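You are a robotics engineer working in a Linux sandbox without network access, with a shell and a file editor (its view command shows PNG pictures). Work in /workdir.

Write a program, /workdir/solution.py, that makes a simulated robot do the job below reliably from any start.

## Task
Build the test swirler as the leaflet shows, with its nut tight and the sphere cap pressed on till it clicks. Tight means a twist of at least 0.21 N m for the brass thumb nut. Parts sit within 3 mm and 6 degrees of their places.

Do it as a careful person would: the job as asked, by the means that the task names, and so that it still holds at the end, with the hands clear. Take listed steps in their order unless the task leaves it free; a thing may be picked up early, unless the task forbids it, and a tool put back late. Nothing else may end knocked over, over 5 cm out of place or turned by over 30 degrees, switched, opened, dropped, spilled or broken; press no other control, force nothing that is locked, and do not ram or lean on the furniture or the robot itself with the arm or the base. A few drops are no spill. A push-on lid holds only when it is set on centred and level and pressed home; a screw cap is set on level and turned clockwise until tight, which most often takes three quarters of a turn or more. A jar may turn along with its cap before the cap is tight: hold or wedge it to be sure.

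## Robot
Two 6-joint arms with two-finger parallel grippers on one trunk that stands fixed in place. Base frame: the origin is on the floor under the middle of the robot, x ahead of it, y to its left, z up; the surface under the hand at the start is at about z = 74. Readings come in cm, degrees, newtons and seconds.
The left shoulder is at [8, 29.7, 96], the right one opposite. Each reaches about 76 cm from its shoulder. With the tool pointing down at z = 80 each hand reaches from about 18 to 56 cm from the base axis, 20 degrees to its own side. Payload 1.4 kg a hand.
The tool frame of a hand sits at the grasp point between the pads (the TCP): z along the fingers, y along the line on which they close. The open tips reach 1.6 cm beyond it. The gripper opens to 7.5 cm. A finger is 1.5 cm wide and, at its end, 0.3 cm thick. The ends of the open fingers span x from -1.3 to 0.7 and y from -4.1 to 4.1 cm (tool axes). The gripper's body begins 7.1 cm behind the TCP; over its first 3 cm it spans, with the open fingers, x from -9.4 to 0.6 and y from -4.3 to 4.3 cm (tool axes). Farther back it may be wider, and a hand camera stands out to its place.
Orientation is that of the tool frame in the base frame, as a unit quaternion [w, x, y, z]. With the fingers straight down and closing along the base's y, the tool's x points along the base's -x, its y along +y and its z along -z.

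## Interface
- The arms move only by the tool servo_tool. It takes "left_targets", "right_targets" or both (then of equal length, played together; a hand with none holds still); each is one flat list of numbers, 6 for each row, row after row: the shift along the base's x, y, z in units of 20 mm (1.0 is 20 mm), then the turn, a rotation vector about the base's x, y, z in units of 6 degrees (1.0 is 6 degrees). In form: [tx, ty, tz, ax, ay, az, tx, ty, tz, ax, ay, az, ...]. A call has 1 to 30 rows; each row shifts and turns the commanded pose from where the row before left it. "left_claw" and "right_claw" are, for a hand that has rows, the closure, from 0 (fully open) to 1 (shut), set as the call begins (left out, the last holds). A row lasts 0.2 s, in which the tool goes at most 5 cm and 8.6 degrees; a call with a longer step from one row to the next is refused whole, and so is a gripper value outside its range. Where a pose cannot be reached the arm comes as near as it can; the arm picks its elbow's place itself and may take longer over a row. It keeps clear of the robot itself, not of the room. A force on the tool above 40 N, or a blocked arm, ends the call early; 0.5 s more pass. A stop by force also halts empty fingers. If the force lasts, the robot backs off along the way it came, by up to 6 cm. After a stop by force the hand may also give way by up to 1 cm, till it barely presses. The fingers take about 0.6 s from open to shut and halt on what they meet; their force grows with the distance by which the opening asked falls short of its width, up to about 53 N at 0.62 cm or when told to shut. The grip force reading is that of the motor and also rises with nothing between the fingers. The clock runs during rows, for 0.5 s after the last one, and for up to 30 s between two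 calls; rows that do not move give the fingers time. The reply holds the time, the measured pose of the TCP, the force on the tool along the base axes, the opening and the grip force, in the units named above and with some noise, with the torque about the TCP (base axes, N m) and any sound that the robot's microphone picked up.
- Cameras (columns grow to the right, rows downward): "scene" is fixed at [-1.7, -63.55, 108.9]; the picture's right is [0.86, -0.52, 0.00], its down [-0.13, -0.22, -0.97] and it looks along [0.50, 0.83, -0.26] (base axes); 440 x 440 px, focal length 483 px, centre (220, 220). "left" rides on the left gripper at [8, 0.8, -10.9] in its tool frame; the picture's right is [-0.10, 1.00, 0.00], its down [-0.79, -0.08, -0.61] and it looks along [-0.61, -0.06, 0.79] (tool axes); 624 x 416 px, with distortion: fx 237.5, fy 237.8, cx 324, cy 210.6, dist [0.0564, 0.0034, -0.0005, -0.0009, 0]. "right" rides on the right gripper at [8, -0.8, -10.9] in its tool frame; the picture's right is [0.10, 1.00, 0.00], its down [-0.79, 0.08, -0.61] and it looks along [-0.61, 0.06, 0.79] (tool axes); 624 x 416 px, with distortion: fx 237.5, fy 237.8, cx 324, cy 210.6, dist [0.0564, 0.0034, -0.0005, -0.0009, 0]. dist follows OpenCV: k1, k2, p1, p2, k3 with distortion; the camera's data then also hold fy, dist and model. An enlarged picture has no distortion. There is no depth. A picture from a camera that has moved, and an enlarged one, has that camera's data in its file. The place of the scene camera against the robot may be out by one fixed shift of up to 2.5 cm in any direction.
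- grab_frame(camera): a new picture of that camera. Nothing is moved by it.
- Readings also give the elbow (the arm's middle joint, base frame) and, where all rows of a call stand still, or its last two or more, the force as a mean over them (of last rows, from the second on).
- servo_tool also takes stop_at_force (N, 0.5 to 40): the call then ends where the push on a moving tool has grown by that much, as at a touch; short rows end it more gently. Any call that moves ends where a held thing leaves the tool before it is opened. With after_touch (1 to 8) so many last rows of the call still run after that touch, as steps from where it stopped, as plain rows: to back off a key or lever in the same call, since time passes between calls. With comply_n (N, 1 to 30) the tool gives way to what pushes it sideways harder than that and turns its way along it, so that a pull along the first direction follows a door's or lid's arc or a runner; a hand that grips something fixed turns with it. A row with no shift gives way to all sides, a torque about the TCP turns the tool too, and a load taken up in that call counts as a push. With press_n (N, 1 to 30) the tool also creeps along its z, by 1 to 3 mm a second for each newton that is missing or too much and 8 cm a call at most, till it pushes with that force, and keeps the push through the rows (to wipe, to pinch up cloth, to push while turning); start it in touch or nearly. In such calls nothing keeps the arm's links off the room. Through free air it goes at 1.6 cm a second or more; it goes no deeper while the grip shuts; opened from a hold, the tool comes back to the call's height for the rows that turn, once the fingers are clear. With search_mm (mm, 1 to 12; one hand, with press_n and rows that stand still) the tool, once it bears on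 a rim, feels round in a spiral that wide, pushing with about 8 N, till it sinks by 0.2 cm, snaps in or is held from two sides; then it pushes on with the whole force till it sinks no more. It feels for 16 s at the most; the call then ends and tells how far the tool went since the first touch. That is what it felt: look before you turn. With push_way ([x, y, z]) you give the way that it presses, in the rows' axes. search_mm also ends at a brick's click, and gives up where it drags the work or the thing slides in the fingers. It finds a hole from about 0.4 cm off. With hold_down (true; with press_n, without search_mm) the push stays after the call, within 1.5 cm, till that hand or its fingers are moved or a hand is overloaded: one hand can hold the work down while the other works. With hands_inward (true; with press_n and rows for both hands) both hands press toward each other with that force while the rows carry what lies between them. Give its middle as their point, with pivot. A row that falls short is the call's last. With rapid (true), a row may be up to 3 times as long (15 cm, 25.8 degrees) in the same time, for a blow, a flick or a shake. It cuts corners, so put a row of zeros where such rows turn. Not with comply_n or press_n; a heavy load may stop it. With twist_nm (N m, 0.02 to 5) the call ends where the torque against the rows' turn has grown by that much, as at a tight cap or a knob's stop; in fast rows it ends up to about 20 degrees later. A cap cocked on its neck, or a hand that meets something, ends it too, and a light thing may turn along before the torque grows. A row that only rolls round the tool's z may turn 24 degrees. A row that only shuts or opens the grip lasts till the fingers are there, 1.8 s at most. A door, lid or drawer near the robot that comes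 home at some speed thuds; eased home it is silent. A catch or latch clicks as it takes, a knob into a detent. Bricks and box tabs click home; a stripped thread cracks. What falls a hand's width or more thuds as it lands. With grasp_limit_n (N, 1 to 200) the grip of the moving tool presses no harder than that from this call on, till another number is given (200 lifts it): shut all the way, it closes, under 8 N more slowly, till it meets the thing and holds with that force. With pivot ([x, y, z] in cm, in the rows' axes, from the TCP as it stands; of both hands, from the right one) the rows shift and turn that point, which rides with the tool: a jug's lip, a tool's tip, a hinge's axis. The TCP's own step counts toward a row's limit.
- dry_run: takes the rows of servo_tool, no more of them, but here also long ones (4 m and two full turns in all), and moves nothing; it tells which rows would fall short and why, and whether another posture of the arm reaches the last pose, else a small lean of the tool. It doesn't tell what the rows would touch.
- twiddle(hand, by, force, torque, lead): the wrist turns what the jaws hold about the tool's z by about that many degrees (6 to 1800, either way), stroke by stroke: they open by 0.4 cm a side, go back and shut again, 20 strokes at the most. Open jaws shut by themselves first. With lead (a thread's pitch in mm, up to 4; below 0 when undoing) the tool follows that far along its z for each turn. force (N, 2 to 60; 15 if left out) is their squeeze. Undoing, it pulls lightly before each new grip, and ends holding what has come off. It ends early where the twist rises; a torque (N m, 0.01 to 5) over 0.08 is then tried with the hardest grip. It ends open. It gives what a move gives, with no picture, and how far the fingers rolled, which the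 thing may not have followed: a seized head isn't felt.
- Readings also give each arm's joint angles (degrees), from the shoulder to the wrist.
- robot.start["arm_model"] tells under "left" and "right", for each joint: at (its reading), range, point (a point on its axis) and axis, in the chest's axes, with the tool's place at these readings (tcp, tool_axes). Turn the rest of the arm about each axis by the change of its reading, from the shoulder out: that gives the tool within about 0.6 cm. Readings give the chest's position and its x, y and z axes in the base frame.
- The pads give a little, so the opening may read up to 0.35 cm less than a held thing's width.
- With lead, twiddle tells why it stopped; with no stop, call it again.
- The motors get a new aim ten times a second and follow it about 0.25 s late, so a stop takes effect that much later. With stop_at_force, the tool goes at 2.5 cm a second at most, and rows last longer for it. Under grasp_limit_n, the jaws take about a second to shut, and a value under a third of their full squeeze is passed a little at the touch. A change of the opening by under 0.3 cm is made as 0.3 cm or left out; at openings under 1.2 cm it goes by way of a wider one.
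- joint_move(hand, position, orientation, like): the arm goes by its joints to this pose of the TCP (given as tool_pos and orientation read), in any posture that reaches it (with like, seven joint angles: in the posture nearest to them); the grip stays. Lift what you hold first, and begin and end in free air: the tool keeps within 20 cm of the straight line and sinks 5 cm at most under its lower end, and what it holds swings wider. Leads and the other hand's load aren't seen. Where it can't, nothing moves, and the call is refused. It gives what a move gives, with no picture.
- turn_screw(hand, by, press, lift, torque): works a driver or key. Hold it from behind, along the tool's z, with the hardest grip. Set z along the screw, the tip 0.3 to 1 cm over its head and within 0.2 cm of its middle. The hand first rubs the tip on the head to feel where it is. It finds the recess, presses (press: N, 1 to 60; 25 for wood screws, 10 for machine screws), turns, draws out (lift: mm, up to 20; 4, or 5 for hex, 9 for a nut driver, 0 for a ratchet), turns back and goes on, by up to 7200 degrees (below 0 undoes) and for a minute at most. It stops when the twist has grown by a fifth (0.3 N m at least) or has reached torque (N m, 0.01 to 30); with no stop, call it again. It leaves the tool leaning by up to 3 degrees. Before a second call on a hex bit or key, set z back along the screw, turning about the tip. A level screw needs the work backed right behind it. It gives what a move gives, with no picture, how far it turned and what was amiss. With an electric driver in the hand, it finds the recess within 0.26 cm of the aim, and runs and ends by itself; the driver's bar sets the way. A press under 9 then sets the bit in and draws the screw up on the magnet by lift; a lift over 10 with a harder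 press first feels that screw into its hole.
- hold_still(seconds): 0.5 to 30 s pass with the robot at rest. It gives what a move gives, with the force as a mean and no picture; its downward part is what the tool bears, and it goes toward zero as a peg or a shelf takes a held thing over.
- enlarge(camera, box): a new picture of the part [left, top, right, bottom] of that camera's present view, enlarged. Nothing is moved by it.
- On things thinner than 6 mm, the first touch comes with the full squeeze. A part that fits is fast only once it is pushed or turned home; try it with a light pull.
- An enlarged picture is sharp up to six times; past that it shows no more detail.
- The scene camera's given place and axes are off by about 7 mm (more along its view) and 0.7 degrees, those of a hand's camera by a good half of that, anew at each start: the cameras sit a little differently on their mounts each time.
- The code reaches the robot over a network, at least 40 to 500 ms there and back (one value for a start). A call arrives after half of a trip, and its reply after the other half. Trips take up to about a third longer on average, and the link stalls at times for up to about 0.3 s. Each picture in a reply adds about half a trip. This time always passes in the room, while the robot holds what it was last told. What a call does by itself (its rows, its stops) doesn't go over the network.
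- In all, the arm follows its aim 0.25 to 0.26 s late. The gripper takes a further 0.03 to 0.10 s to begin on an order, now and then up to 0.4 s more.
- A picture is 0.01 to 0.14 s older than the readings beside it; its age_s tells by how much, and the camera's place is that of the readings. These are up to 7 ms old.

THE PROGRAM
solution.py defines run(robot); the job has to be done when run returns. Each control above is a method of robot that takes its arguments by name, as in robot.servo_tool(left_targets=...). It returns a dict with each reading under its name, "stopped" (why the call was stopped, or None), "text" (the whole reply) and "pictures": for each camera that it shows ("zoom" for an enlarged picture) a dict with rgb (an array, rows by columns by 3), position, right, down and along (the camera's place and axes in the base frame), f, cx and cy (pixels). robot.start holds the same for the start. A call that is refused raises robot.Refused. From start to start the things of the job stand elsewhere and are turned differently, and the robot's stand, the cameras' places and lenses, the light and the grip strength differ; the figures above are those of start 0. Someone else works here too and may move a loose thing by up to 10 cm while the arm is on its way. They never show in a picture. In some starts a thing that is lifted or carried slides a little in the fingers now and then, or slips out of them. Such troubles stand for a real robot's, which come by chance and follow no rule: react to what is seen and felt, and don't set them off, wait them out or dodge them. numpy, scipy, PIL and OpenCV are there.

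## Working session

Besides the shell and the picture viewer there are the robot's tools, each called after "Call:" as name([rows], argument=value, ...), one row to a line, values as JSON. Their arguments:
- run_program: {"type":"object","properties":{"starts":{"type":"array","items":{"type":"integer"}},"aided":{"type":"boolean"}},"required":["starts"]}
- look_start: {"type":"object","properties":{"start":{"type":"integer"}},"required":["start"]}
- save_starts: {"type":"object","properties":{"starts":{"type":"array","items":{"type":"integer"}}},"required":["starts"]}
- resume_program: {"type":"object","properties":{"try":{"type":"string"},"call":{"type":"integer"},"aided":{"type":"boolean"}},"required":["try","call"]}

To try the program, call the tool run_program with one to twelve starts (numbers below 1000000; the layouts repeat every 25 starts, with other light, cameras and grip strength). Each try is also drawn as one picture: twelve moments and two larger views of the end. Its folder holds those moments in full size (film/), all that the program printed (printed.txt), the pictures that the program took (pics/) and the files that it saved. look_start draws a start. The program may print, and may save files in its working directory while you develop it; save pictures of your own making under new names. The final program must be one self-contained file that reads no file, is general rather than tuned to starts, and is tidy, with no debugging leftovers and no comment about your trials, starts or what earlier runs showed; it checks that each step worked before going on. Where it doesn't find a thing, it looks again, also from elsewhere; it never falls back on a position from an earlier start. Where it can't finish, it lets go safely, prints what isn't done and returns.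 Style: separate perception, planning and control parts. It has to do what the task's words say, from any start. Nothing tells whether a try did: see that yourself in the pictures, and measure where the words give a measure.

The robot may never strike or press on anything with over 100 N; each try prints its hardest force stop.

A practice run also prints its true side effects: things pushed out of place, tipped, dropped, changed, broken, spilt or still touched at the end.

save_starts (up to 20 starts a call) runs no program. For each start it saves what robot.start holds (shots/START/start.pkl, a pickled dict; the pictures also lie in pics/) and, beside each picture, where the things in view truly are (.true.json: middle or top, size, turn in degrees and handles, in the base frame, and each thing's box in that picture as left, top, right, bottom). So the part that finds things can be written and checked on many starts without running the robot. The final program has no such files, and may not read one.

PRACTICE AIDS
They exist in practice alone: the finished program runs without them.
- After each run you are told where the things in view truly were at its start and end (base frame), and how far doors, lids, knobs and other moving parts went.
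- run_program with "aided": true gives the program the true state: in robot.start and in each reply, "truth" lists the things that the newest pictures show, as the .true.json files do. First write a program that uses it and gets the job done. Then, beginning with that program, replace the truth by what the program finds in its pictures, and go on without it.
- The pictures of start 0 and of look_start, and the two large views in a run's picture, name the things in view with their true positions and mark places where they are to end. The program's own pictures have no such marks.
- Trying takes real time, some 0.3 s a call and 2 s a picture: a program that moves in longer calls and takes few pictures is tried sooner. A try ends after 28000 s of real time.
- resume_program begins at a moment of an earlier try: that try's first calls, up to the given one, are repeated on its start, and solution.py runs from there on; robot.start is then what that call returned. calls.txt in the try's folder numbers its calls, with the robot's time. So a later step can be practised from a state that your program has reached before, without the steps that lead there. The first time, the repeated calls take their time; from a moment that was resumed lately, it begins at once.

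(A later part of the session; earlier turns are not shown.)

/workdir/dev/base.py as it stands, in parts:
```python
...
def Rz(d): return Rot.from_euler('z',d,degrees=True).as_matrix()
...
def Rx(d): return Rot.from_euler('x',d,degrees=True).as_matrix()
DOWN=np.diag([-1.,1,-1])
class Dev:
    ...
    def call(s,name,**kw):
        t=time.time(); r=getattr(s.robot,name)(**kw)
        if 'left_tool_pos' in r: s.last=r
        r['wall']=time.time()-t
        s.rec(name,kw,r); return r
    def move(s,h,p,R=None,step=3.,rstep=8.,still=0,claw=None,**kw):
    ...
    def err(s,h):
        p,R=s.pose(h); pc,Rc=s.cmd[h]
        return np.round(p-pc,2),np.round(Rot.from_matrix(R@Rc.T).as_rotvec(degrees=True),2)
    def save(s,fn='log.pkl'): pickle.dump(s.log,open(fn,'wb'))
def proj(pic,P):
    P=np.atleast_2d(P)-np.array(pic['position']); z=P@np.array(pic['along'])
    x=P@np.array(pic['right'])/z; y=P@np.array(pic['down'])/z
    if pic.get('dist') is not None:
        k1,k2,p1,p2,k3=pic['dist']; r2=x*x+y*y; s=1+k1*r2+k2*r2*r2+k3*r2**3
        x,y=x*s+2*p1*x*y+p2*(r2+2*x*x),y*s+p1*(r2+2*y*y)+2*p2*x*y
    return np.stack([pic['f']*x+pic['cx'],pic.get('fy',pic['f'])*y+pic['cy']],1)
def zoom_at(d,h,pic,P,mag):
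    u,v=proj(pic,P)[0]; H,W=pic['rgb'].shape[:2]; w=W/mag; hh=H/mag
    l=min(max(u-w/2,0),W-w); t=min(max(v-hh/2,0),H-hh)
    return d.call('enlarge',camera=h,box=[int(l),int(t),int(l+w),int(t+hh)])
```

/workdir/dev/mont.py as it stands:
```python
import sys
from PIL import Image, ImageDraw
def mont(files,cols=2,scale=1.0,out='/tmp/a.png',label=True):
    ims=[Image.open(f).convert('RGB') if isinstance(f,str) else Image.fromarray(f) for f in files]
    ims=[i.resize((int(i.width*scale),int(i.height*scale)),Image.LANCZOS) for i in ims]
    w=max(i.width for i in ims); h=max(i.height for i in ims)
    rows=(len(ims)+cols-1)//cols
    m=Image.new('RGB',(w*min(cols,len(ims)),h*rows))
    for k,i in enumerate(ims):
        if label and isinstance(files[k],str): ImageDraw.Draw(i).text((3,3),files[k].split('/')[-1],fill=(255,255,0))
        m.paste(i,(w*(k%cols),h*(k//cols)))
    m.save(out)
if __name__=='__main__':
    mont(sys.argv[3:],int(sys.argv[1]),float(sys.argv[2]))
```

View /tmp/b.png

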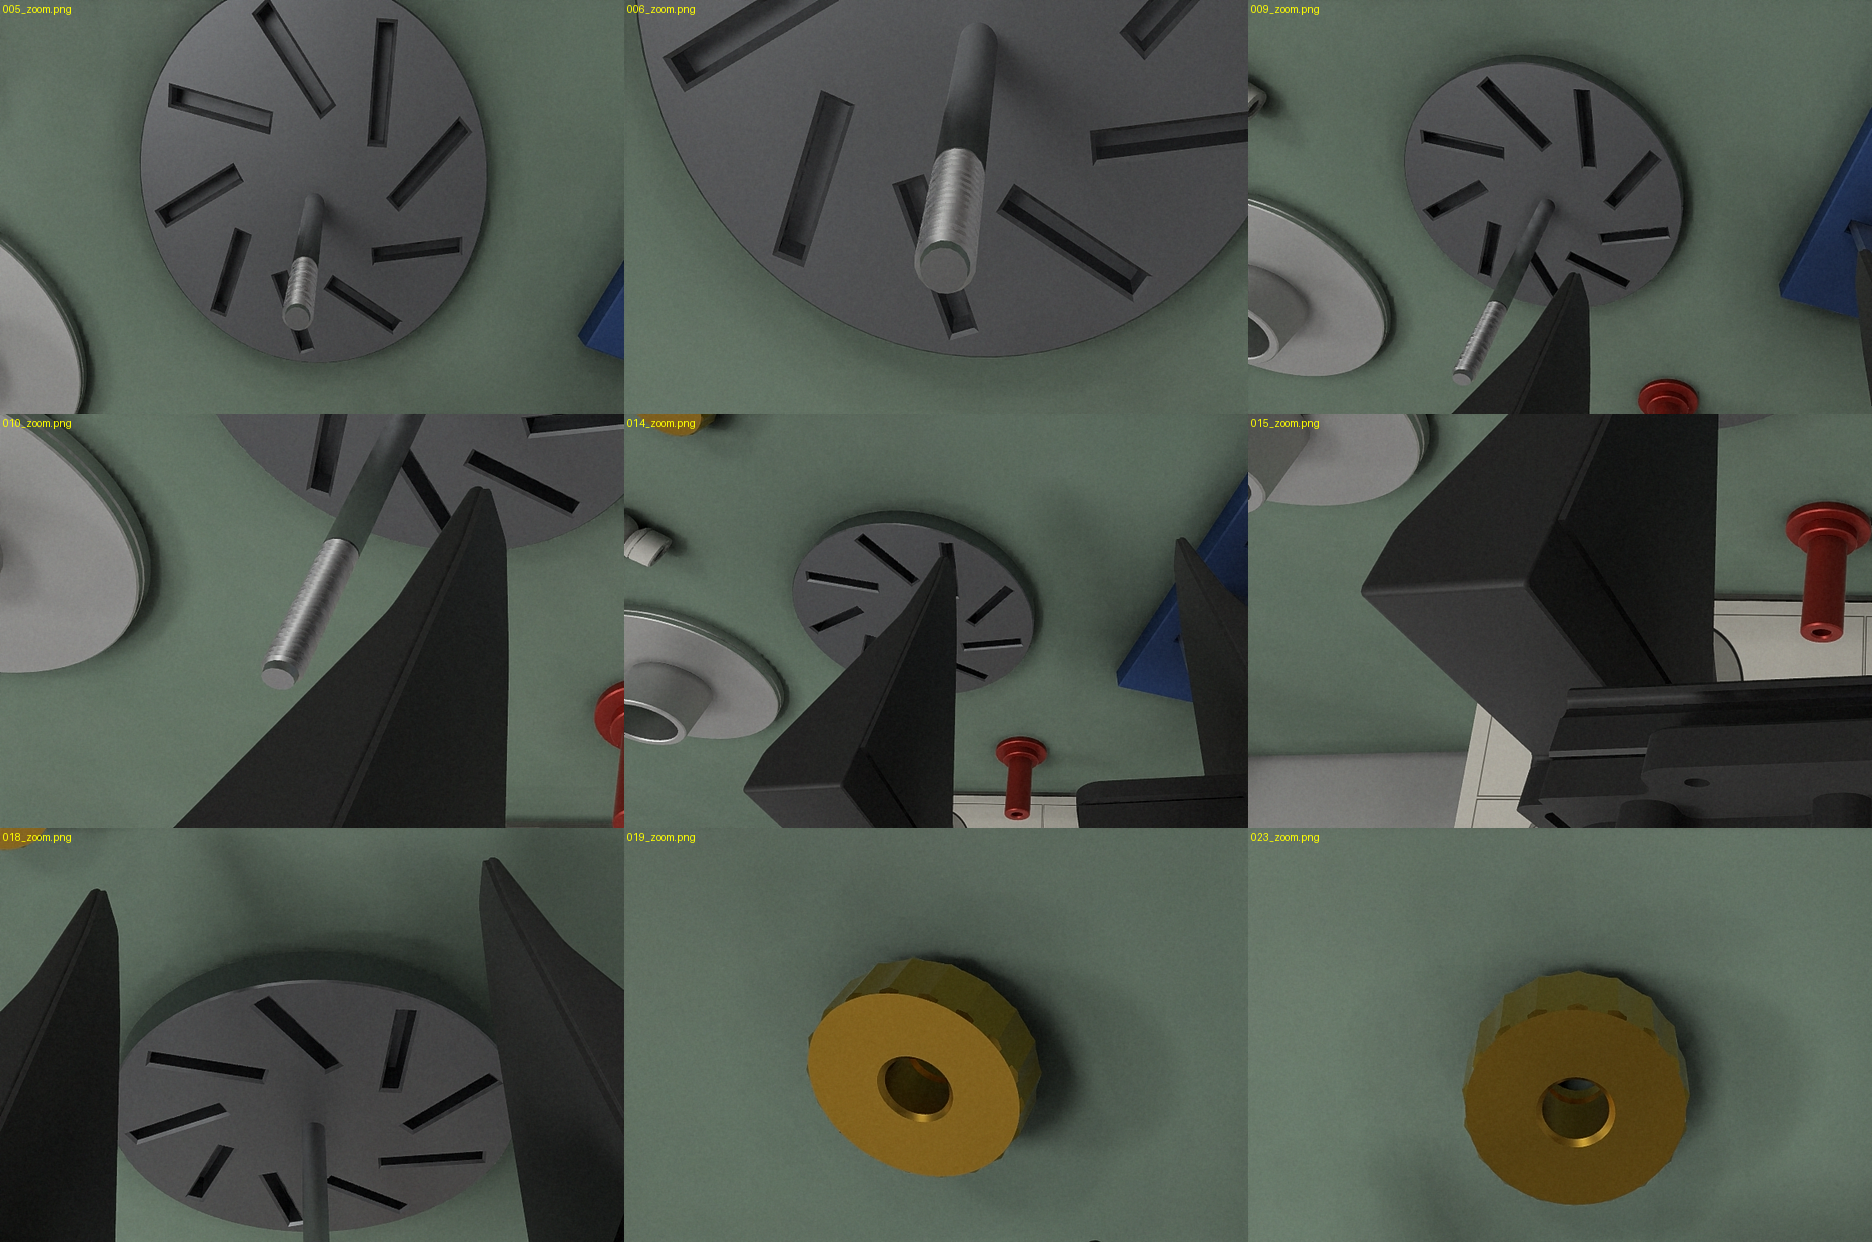

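View /tmp/a.png

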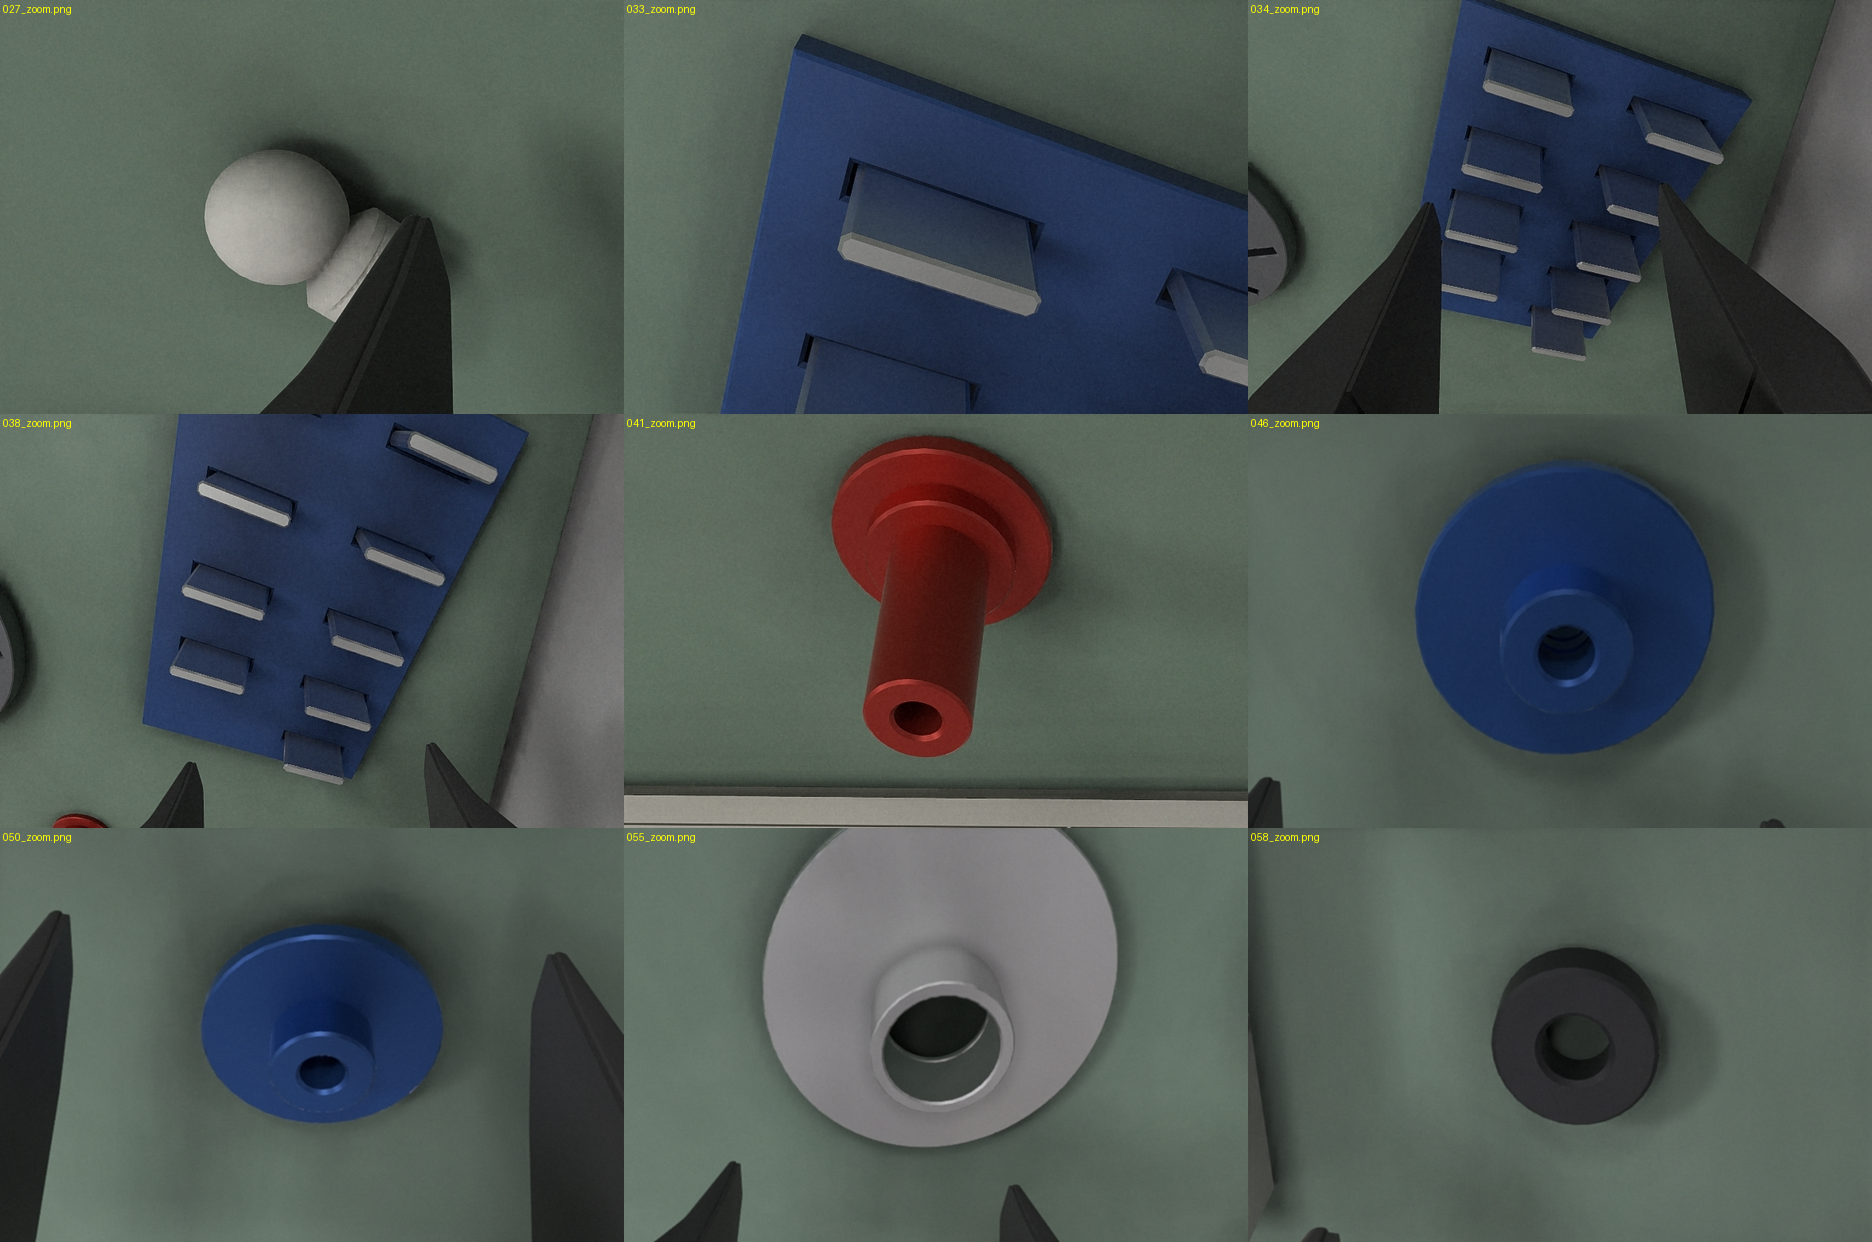

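```bash
cd /workdir
cat > /tmp/r.py <<'EOF'
import sys; sys.path.insert(0,'/workdir/dev')
from base import *
import cv2
from mont import mont
log=pickle.load(open('/workdir/runs/004_start0/log.pkl','rb'))
pics=[(i,k,p) for i,l in enumerate(log) for k,p in l['r'].get('pictures',{}).items()]
for i,k,p in pics[:8]: print(i,k,{a:b for a,b in p.items() if a!='rgb'})
p=[p for i,k,p in pics if k=='zoom'][0]
g=np.arange(-9,9,0.02); X,Y=np.meshgrid(g,-g)
P=np.stack([X.ravel()+44.6,Y.ravel()+13.3,np.full(X.size,75.6)],1)
uv=proj(p,P).astype(np.float32).reshape(*X.shape,2)
im=cv2.remap(p['rgb'],uv[...,0],uv[...,1],cv2.INTER_CUBIC)
mont([np.clip(im*1.6,0,255).astype(np.uint8)],1)
EOF
python3 /tmp/r.py
```

```text
0 scene {'position': array([ -1.7 , -63.55, 108.9 ]), 'right': array([ 0.8566, -0.5159,  0.    ]), 'down': array([-0.1347, -0.2237, -0.9653]), 'along': array([ 0.498 ,  0.8269, -0.2611]), 'f': 482.9, 'cx': 220.0, 'cy': 220.0, 'age_s': 0.021}
0 right {'position': array([ 19.25,  -3.07, 106.85]), 'right': array([-0.1   ,  0.995 , -0.0043]), 'down': array([0.7872, 0.0817, 0.6114]), 'along': array([ 0.6087,  0.0578, -0.7914]), 'f': 237.5, 'cx': 324.0, 'cy': 210.6, 'fy': 237.8, 'dist': array([ 0.0564,  0.0034, -0.0005, -0.0009,  0.    ]), 'model': 'radial', 'age_s': 0.039}
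0 left {'position': array([ 21.81,  26.59, 106.98]), 'right': array([ 0.0978,  0.9952, -0.0065]), 'down': array([ 0.7899, -0.0736,  0.6088]), 'along': array([ 0.6054, -0.0647, -0.7933]), 'f': 237.5, 'cx': 324.0, 'cy': 210.6, 'fy': 237.8, 'dist': array([ 0.0564,  0.0034, -0.0005, -0.0009,  0.    ]), 'model': 'radial', 'age_s': 0.041}
3 left {'position': array([ 39.45,  15.21, 103.3 ]), 'right': array([ 0.1005,  0.995 , -0.0047]), 'down': array([ 0.7834, -0.0762,  0.6168]), 'along': array([ 0.6133, -0.0657, -0.7871]), 'f': 237.5, 'cx': 324.0, 'cy': 210.6, 'fy': 237.8, 'dist': array([ 0.0564,  0.0034, -0.0005, -0.0009,  0.    ]), 'model': 'radial', 'age_s': 0.019}
4 zoom {'position': array([ 39.45,  15.21, 103.3 ]), 'right': array([ 0.1005,  0.995 , -0.0047]), 'down': array([ 0.7834, -0.0761,  0.6169]), 'along': array([ 0.6134, -0.0657, -0.787 ]), 'f': 605.8, 'cx': 341.9, 'cy': 512.2, 'age_s': 0.04}
5 zoom {'position': array([ 39.45,  15.21, 103.29]), 'right': array([ 0.1005,  0.995 , -0.0047]), 'down': array([ 0.7834, -0.0761,  0.6169]), 'along': array([ 0.6134, -0.0657, -0.787 ]), 'f': 1194.9, 'cx': 408.2, 'cy': 652.4, 'age_s': 0.038}
7 left {'position': array([ 32.4 ,  23.12, 100.74]), 'right': array([ 0.097 ,  0.9953, -0.0021]), 'down': array([ 0.7869, -0.0754,  0.6124]), 'along': array([ 0.6094, -0.061 , -0.7905]), 'f': 237.5, 'cx': 324.0, 'cy': 210.6, 'fy': 237.8, 'dist': array([ 0.0564,  0.0034, -0.0005, -0.0009,  0.    ]), 'model': 'radial', 'age_s': 0.043}
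8 zoom {'position': array([ 32.4 ,  23.12, 100.74]), 'right': array([ 0.097 ,  0.9953, -0.0021]), 'down': array([ 0.7869, -0.0755,  0.6124]), 'along': array([ 0.6094, -0.061 , -0.7905]), 'f': 530.5, 'cx': 466.4, 'cy': 301.9, 'age_s': 0.041}
```

View /tmp/a.png

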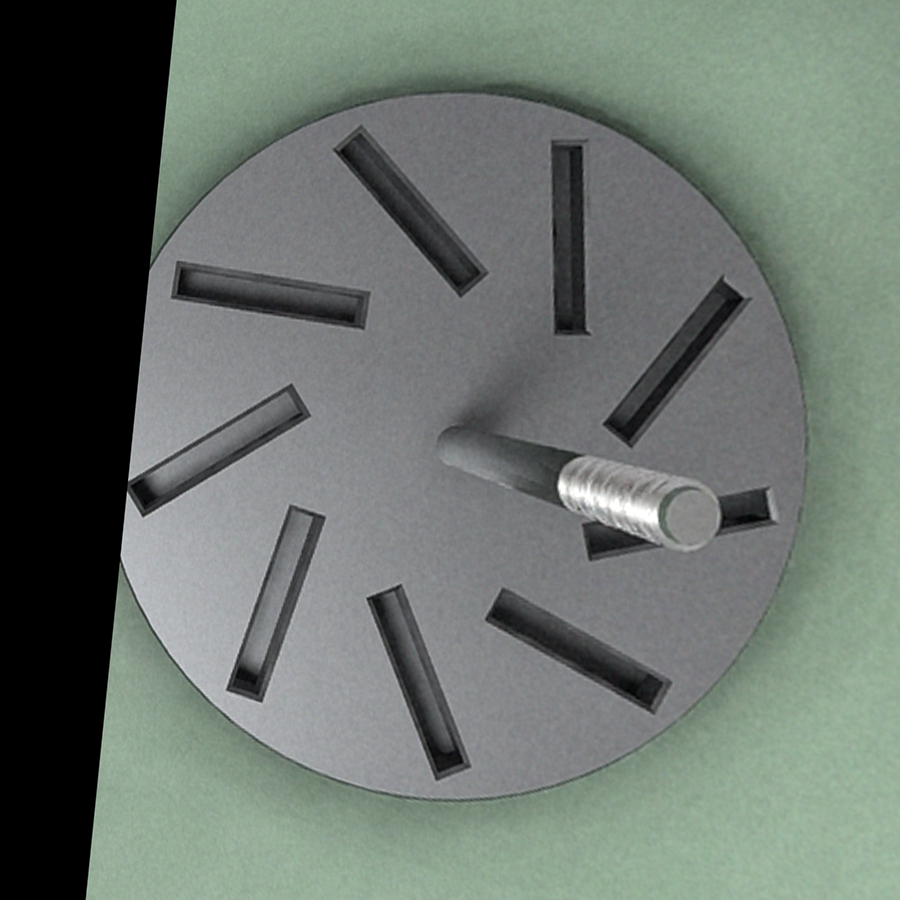

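```bash
mkdir -p /workdir/src; cd /workdir; cat > dev/vis0.py <<'EOF'
"""first, exploratory version of the edge fitter (used to measure geometry)"""
import numpy as np, cv2, pickle
from scipy.spatial.transform import Rotation as Rot
def pose(R=None,p=(0,0,0)):
    T=np.eye(4); T[:3,3]=p
    if R is not None: T[:3,:3]=R
    return T
def turn(v): return cv2.Rodrigues(np.radians(np.asarray(v,float)))[0]
def step(x): return pose(turn(x[3:6]),x[:3])
def apply(T,P): return np.asarray(P)@T[:3,:3].T+T[:3,3]
inv=np.linalg.inv
def rotvec(R): return Rot.from_matrix(R[:3,:3]).as_rotvec(degrees=True)
def unstep(T): return np.r_[T[:3,3],rotvec(T)]
class Pic:
    def __init__(s,d):
        s.rgb=d['rgb']; s.f=np.array([d['f'],d.get('fy',d['f'])]); s.c=np.array([d['cx'],d['cy']])-0.5; s.dist=d.get('dist')
        R=np.stack([d['right'],d['down'],d['along']],1); U,_,V=np.linalg.svd(R); s.T=pose(U@V,d['position'])
        im=cv2.GaussianBlur(np.log(s.rgb.astype(np.float32)+20),(0,0),0.7)
        s.gx=cv2.Sobel(im,cv2.CV_32F,1,0,scale=1/8); s.gy=cv2.Sobel(im,cv2.CV_32F,0,1,scale=1/8)
        s.noise=float(np.median(np.sqrt((s.gx**2).mean(2))))
    def px(s,P):
        x=P[...,0]/P[...,2]; y=P[...,1]/P[...,2]
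        if s.dist is not None:
            k1,k2,p1,p2,k3=s.dist; r2=x*x+y*y; k=1+r2*(k1+r2*(k2+r2*k3))
            x,y=x*k+2*p1*x*y+p2*(r2+2*x*x),y*k+p1*(r2+2*y*y)+2*p2*x*y
        return np.stack([x,y],-1)*s.f+s.c
    def peaks(s,uv,n,reach):
        o=np.arange(-reach,reach+.01,.5); t=n[:,::-1]*[1,-1]; g=0
        for a in(-1.5,0,1.5):
            m=(uv[:,None]+a*t[:,None]+o[None,:,None]*n[:,None]).astype(np.float32)
            g=g+(cv2.remap(s.gx,m,None,cv2.INTER_CUBIC)*n[:,0,None,None]+cv2.remap(s.gy,m,None,cv2.INTER_CUBIC)*n[:,1,None,None])/3
        g=np.sqrt((g**2).mean(2)); a,b,c=g[:,:-2],g[:,1:-1],g[:,2:]
        pk=(b>a)&(b>=c); off=o[1:-1]+.25*(a-c)/np.where(pk,a-2*b+c,-1)
        w=np.where(pk,b**2/(b**2+(5*s.noise)**2),0)*(b>2*s.noise)
        return off,w
def circle(r,z,n=90):
    a=np.linspace(0,2*np.pi,n,endpoint=False)
    return np.stack([r*np.cos(a),r*np.sin(a),a*0+z],1),np.stack([-np.sin(a),np.cos(a),a*0],1)
def line(a,b,n):
    a=np.array(a,float);b=np.array(b,float); t=(np.arange(n)+.5)/n
    return a+t[:,None]*(b-a),np.tile((b-a)/np.linalg.norm(b-a),(n,1))
def cat(L): return np.concatenate([l[0] for l in L]),np.concatenate([l[1] for l in L])
def walls(r,z0,z1,eye,n=12):
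    rho=np.hypot(*eye[:2]); a0=np.arctan2(eye[1],eye[0]); da=np.arccos(min(r/rho,1))
    return cat([line([r*np.cos(a),r*np.sin(a),z0],[r*np.cos(a),r*np.sin(a),z1],n) for a in(a0-da,a0+da)])
RAY=np.r_[np.geomspace(.05,1,12),np.arange(1.25,16,.25)]
def hidden(inside,eye,P):
    d=eye-P; d/=np.linalg.norm(d,axis=1)[:,None]
    return inside(P[:,None]+RAY[None,:,None]*d[:,None]).any(1)
def solve(pics,model,x0,sig,spreads=(6,4,3,2,1.5,1,1,.7,.7),vis=None,verbose=False):
    """model(x,i)->(points,tangents) in camera i's frame; vis(x,i)->mask"""
    x=np.array(x0,float); sig=np.array(sig,float)
    for sp in spreads:
        data=[]
        for i,p in enumerate(pics):
            P,T=model(x,i); uv=p.px(P); t=p.px(P+.01*T)-uv; t/=np.linalg.norm(t,axis=1)[:,None]+1e-9
            H,W=p.rgb.shape[:2]; ok=(P[:,2]>1)&(uv[:,0]>4)&(uv[:,0]<W-5)&(uv[:,1]>4)&(uv[:,1]<H-5)
            if vis: ok&=vis(x,i)
            n=(t[:,::-1]*[1,-1])[ok]; off,w=p.peaks(uv[ok],n,np.ceil(3*sp+1))
            J=np.stack([((p.px(model(x+np.eye(len(x))[k]*1e-4,i)[0][ok])-uv[ok])*n).sum(1)/1e-4 for k in range(len(x))],1)
            data.append((J,off,w,uv[ok]))
        dx=np.zeros(len(x))
        for it in range(4):
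            A=np.diag(1/sig**2); b=(x0-x)/sig**2; sup=[]
            for J,off,w,uv in data:
                k=w*np.exp(-.5*((off-(J@dx)[:,None])/sp)**2); k/=k.sum(1,keepdims=True)+.1
                A=A+J.T@(J*k.sum(1)[:,None])/sp**2; b=b+J.T@((k*off).sum(1))/sp**2; sup.append(k.sum(1))
            dx=np.linalg.solve(A,b)
        x+=dx
    return x,inv(A),sup,[d[3] for d in data]
def draw(pic,uv,sup,scale=2,gain=1.5):
    im=cv2.resize(np.clip(pic.rgb*gain,0,255).astype(np.uint8),None,fx=scale,fy=scale,interpolation=cv2.INTER_CUBIC)
    for (u,v),s in zip(uv,sup): cv2.circle(im,(int((u+.5)*scale*16-8),int((v+.5)*scale*16-8)),14,(0,255,0) if s>.5 else (255,0,0),-1,cv2.LINE_AA,4)
    return im
def load(run):
    import glob
    log=pickle.load(open(glob.glob(f'/workdir/runs/{run:03d}_*/log.pkl')[0],'rb')); out=[]; last=None
    for l in log:
        if 'left_tool_pos' in l['r']: last=l['r']
        for k,p in l['r'].get('pictures',{}).items():
            P=Pic(p); P.kind=k; P.cam=l['kw'].get('camera',k); P.read=last; P.truth=l['r'].get('truth'); out.append(P)
    return out
EOF
cat > /tmp/r.py <<'EOF'
import sys; sys.path.insert(0,'/workdir/dev')
from vis0 import *
from mont import mont
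np.set_printoptions(precision=3,suppress=True,linewidth=160)
Z=[p for p in load(4) if p.kind=='zoom']
pics=[Z[i] for i in (0,1,2,3,4,6)]
names='rc ang L W c H top rimc rodc rodr'.split(); g0=[4.8,30,1.93,.36,.1,1.6,13.55,.04,.1,.4]; gs=[.1,2,.1,.05,.03,.1,.2,.02,.05,.02]
def edges(g,eye):
    rc,ang,L,W,c,H,top,rimc,rodc,rodr=g; E=[]
    for k in range(9):
        T=pose(turn([0,0,40*k]))@pose(turn([0,0,ang]),[rc,0,0])
        for l,w,z in((L,W,0),(L-c,W-c,-c)):
            P,t=cat([line([-l,w,z],[l,w,z],14),line([-l,-w,z],[l,-w,z],14),line([l,-w*.8,z],[l,w*.8,z],3),line([-l,-w*.8,z],[-l,w*.8,z],3)])
            E.append((apply(T,P),t@T[:3,:3].T))
    E+=[circle(7,-rimc,200),circle(7-rimc,0,200),circle(7,-H+rimc,200),walls(rodr,0,top-H-rodc,eye,30),circle(rodr,top-H-rodc,24),circle(rodr-rodc,top-H,24)]
    return cat(E)
def inside(g):
    rc,ang,L,W,c,H,top,rimc,rodc,rodr=g
    def f(P):
        r=np.hypot(P[...,0],P[...,1]); z=P[...,2]; e=.012
        m=(r<7-e)&(z<-e)&(z>-H)&(r-7+z+rimc<-e)
        for k in range(9):
            Q=apply(inv(pose(turn([0,0,40*k]))@pose(turn([0,0,ang]),[rc,0,0])),P); o=np.clip(-z,0,c)
            m&=~((abs(Q[...,0])<L-o+e)&(abs(Q[...,1])<W-o+e))
        return m|((r<rodr-e)&(z<top-H-e)&(r-rodr+z-top+H+rodc<-e))
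    return f
T0=pose(turn([0,0,20.5]),[44.6,13.3,75.6])
def rel(x,i): return inv(pics[i].T)@T0@step(x[10+6*i:16+6*i])
def model(x,i):
    T=rel(x,i); P,t=edges(x[:10],inv(T)[:3,3]); return apply(T,P),t@T[:3,:3].T
def vis(x,i):
    eye=inv(rel(x,i))[:3,3]; P,t=edges(x[:10],eye); ok=~hidden(inside(x[:10]),eye,P)
    return ok
x=np.r_[g0,np.zeros(6*len(pics))]
x,C,sup,uv=solve(pics,model,x,np.r_[np.array(gs)*1e-3,[.5,.5,.5,2,2,2]*len(pics)],spreads=(16,12,8,6,4,3,2),vis=vis)
print([s.mean() for s in sup])
x,C,sup,uv=solve(pics,model,x,np.r_[gs,[.5,.5,.5,2,2,2]*len(pics)],spreads=(2,1.5,1,1,.7,.7),vis=vis)
print(dict(zip(names,x[:10].round(3)))); print(np.sqrt(np.diag(C))[:10]); print(x[10:].reshape(-1,6)); print([s.mean() for s in sup])
mont([draw(pics[i],uv[i],sup[i],1.4) for i in (1,2,3,5)],2)
EOF
time python3 /tmp/r.py
```

```text
[np.float64(0.9118975411458698), np.float64(0.8747784155049853), np.float64(0.8997601296027785), np.float64(0.8640526747438234), np.float64(0.8449212780870323), np.float64(0.8643316654688038)]
{'rc': np.float64(4.715), 'ang': np.float64(30.181), 'L': np.float64(1.838), 'W': np.float64(0.293), 'c': np.float64(0.007), 'H': np.float64(1.255), 'top': np.float64(13.121), 'rimc': np.float64(-0.013), 'rodc': np.float64(0.14), 'rodr': np.float64(0.383)}
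[0.002 0.037 0.002 0.001 0.001 0.006 0.014 0.002 0.002 0.001]
[[ 0.082  0.127  0.16  -0.668 -0.243  0.271]
 [ 0.028  0.186  0.36  -0.697 -0.457  0.167]
 [-0.167 -0.125  0.045 -0.021  1.201  0.425]
 [-0.179 -0.079  0.05  -0.498  0.798  0.503]
 [-0.233 -0.428  0.026  0.225  1.266  0.294]
 [ 0.288 -0.516 -0.012  0.438  0.974  0.532]]
[np.float64(0.8037270213982629), np.float64(0.7598637083117679), np.float64(0.8253734893339953), np.float64(0.7713596022322309), np.float64(0.7325372778044414), np.float64(0.787784176988487)]
real	0m11.862s
user	0m12.877s
sys	0m0.439s
```

View /tmp/a.png

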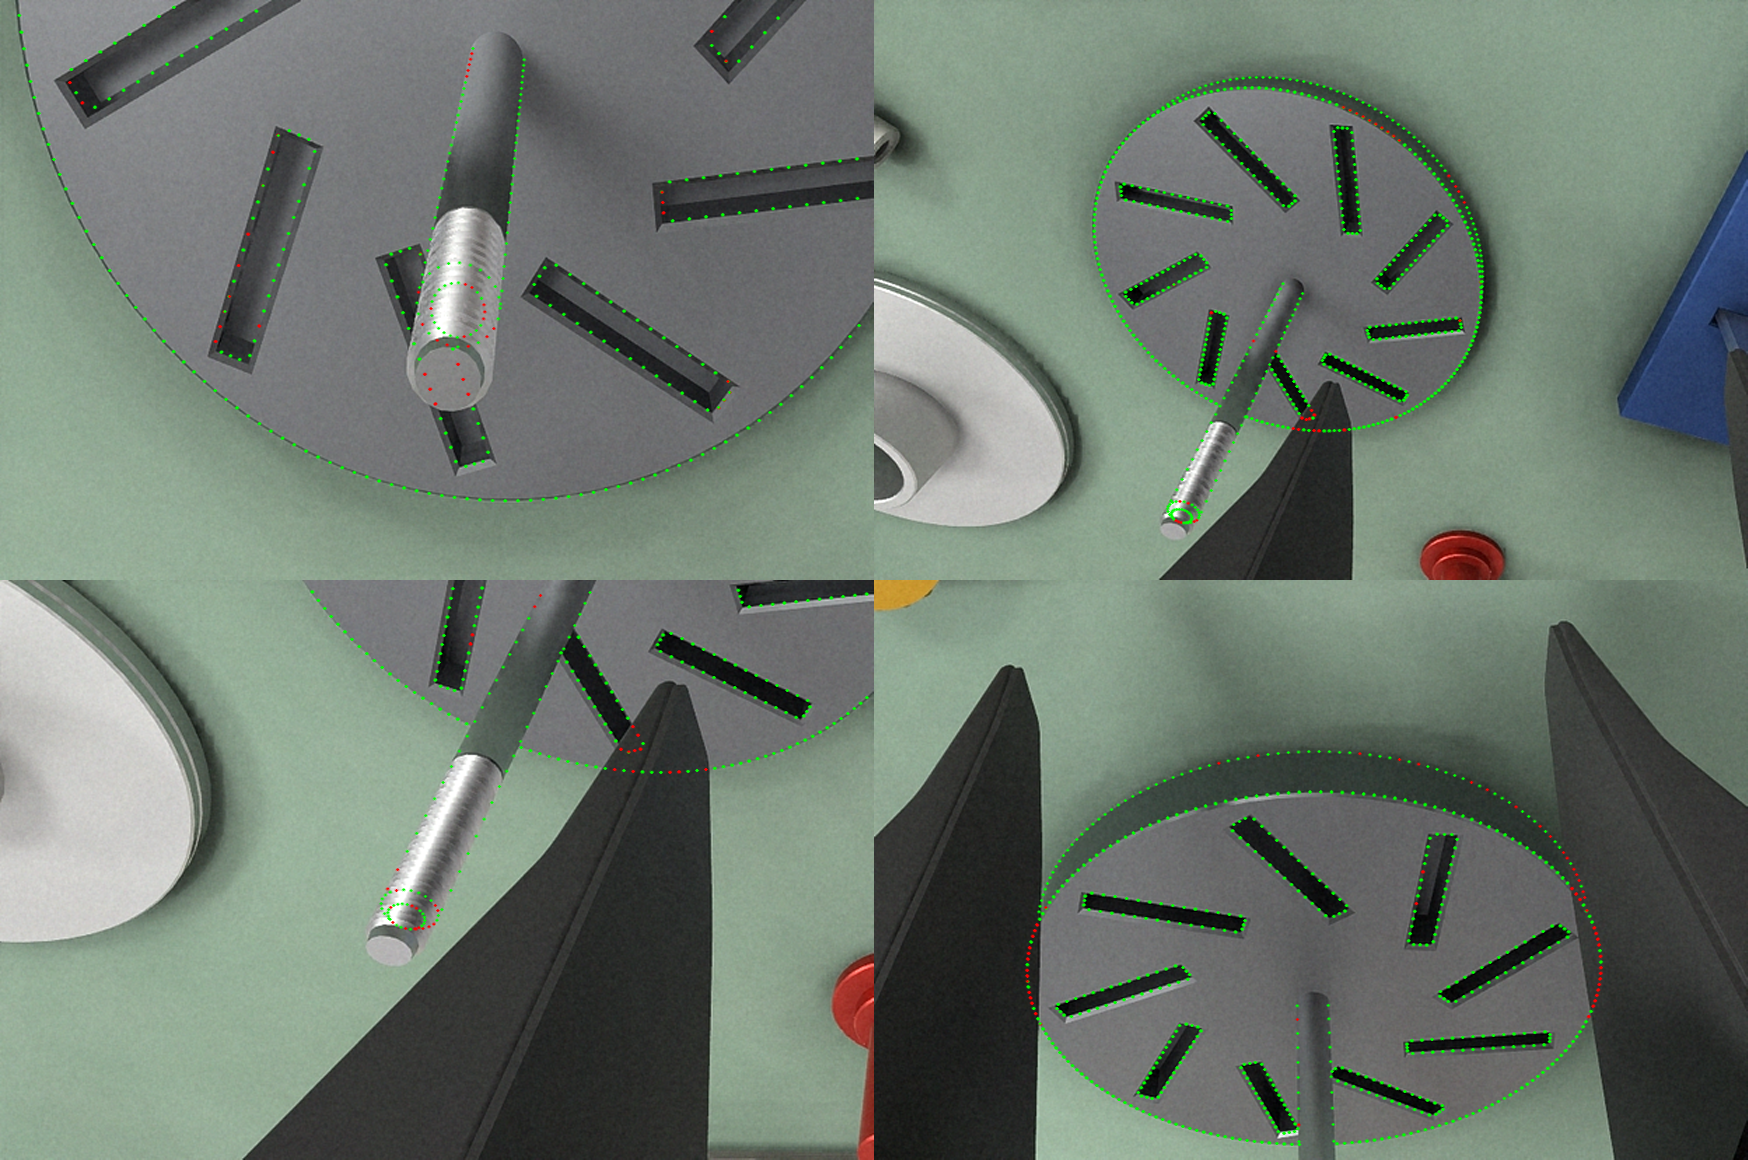

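```bash
cd /workdir; sed -i 's/g0=\[4.8,30,1.93,.36,.1,1.6,13.55,.04,.1,.4\]; gs=.*/g0=[4.71,30,1.925,.36,.1,1.3,13.55,.04,.1,.4]; gs=[.1,2,.1,.05,.0003,.1,.2,.0001,.0001,.0001]/; s/\[44.6,13.3,75.6\]/[44.6,13.3,75.3]/' /tmp/r.py; python3 /tmp/r.py
```

```text
[np.float64(0.9143940175538531), np.float64(0.8802599056526776), np.float64(0.902855478386015), np.float64(0.8641282683173631), np.float64(0.8473136072891021), np.float64(0.8631635937817062)]
{'rc': np.float64(4.711), 'ang': np.float64(30.215), 'L': np.float64(1.928), 'W': np.float64(0.376), 'c': np.float64(0.1), 'H': np.float64(1.362), 'top': np.float64(13.375), 'rimc': np.float64(0.04), 'rodc': np.float64(0.1), 'rodr': np.float64(0.4)}
[0.001 0.035 0.001 0.001 0.    0.006 0.014 0.    0.    0.   ]
[[ 0.1    0.104  0.653 -0.765 -0.348  0.491]
 [ 0.113  0.101  0.498 -0.864 -0.661  0.29 ]
 [-0.228 -0.033  0.645  0.672  1.688  0.455]
 [-0.129 -0.132  0.291 -0.85   0.356  0.114]
 [-0.26  -0.373  0.461  0.374  1.326  0.513]
 [ 0.252 -0.499  0.396  0.517  1.156  0.544]]
[np.float64(0.7998594443792845), np.float64(0.7636691372404124), np.float64(0.7906305970353926), np.float64(0.7454089248805119), np.float64(0.6982868581540742), np.float64(0.7688150955810371)]
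```

View /tmp/a.png

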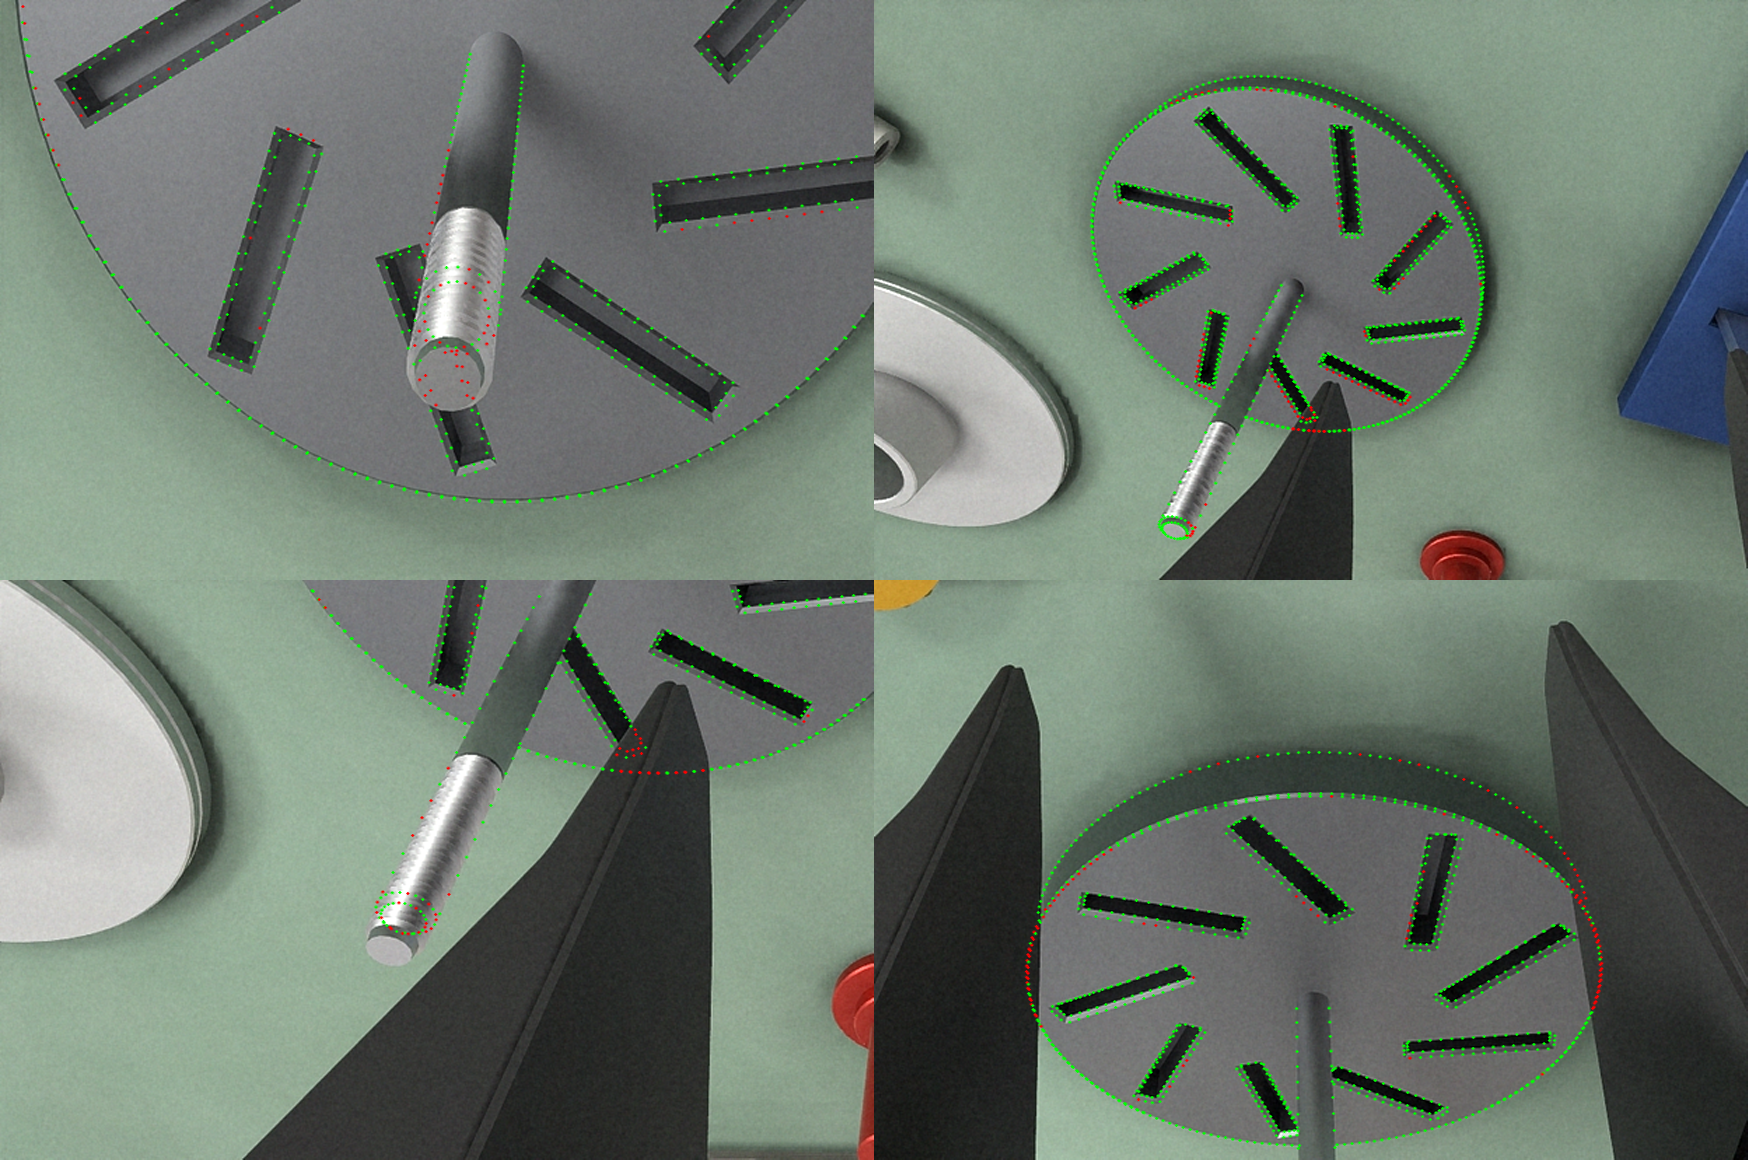

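```bash
cd /workdir; cat > solution.py <<'EOF'
import sys; sys.path.insert(0,'/workdir/dev')
from base import *
def run(robot):
    d=Dev(robot)
    T={t['name']:np.array(t['centre']) for t in robot.start['truth']}
    def go(h,p,R=None,**kw):
        r=d.move(h,p,R,**kw); e=d.err(h)
        if np.linalg.norm(e[0])>.4 or r['stopped']: print('off',h,p,e,r['stopped'])
        return r
    def look(h,items):
        pic=d.call('grab_frame',camera=h)['pictures'][h]
        for P,m in items: r=zoom_at(d,h,pic,P,m)
    def st(h,tag):
        r=d.call('hold_still',seconds=.5); print(tag,r[h+'_tool_pos'],r[h+'_ft_force'],r[h+'_finger_gap'],r[h+'_finger_force'])
    def tr(n): 
        r=d.call('grab_frame',camera='scene'); print([(t['centre'],t['yaw'],t['tilt']) for t in r['truth'] if n in t['name']])
    go('right',[27,-25,96])
    pl=T['swirler back plate']*[1,1,0]
    go('left',pl+[-8,0,92],DOWN); go('left',pl+[-8,0,78],DOWN,still=2); look('left',[(pl+[-4.5,0,75.3],6),(pl+[-3,3,75.3],6)])
    go('left',pl+[-8,0,92],DOWN)
    go('left',pl+[0,0,91],DOWN,still=2); look('left',[(pl+[0,0,87.5],6)])
    go('left',pl+[0,0,84],DOWN,still=2); st('left','before')
    go('left',pl+[0,0,84],claw=1,still=6); st('left','gripped'); look('left',[(pl+[0,0,85.5],3)])
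    go('left',pl+[0,0,86],still=2); st('left','lifted'); tr('plate')
    go('left',pl+[-4,6,86],Rz(100)@DOWN,still=2,step=1); st('left','moved'); tr('plate')
    go('left',pl+[-4,6,84],still=2,step=.5); st('left','down'); 
    go('left',pl+[-4,6,84],still=4,claw=0); go('left',pl+[-4,6,94]); tr('plate'); go('left',[30,30,94],DOWN)
    for n,z in (('swirler shroud',78),('neck plug',77.1)):
        s=T[n]*[1,1,0]
        go('right',s+[0,0,88],Rz(40)@DOWN); go('right',s+[0,0,z],still=2); st('right','before'); go('right',s+[0,0,z],claw=1,still=6); st('right','gripped')
        go('right',s+[0,0,z+2],still=2); st('right','lifted')
        go('right',[45,-15,92]); go('right',[45,-15,92],Rx(-65)@Rz(40)@DOWN,still=2); look('scene',[([45,-17,91],3.5 if z==78 else 6)])
        go('right',[45,-15,92],Rx(-35)@Rz(40)@DOWN,still=2); look('scene',[([45,-16,91],3.5 if z==78 else 6)])
        go('right',[45,-15,92],Rz(40)@DOWN); go('right',s+[0,0,z+4]); go('right',s+[0,0,z],step=.5,still=2);go('right',s+[0,0,z],claw=0,still=4); go('right',s+[0,0,88])
    d.save()
EOF
```

```text
(no output)
```

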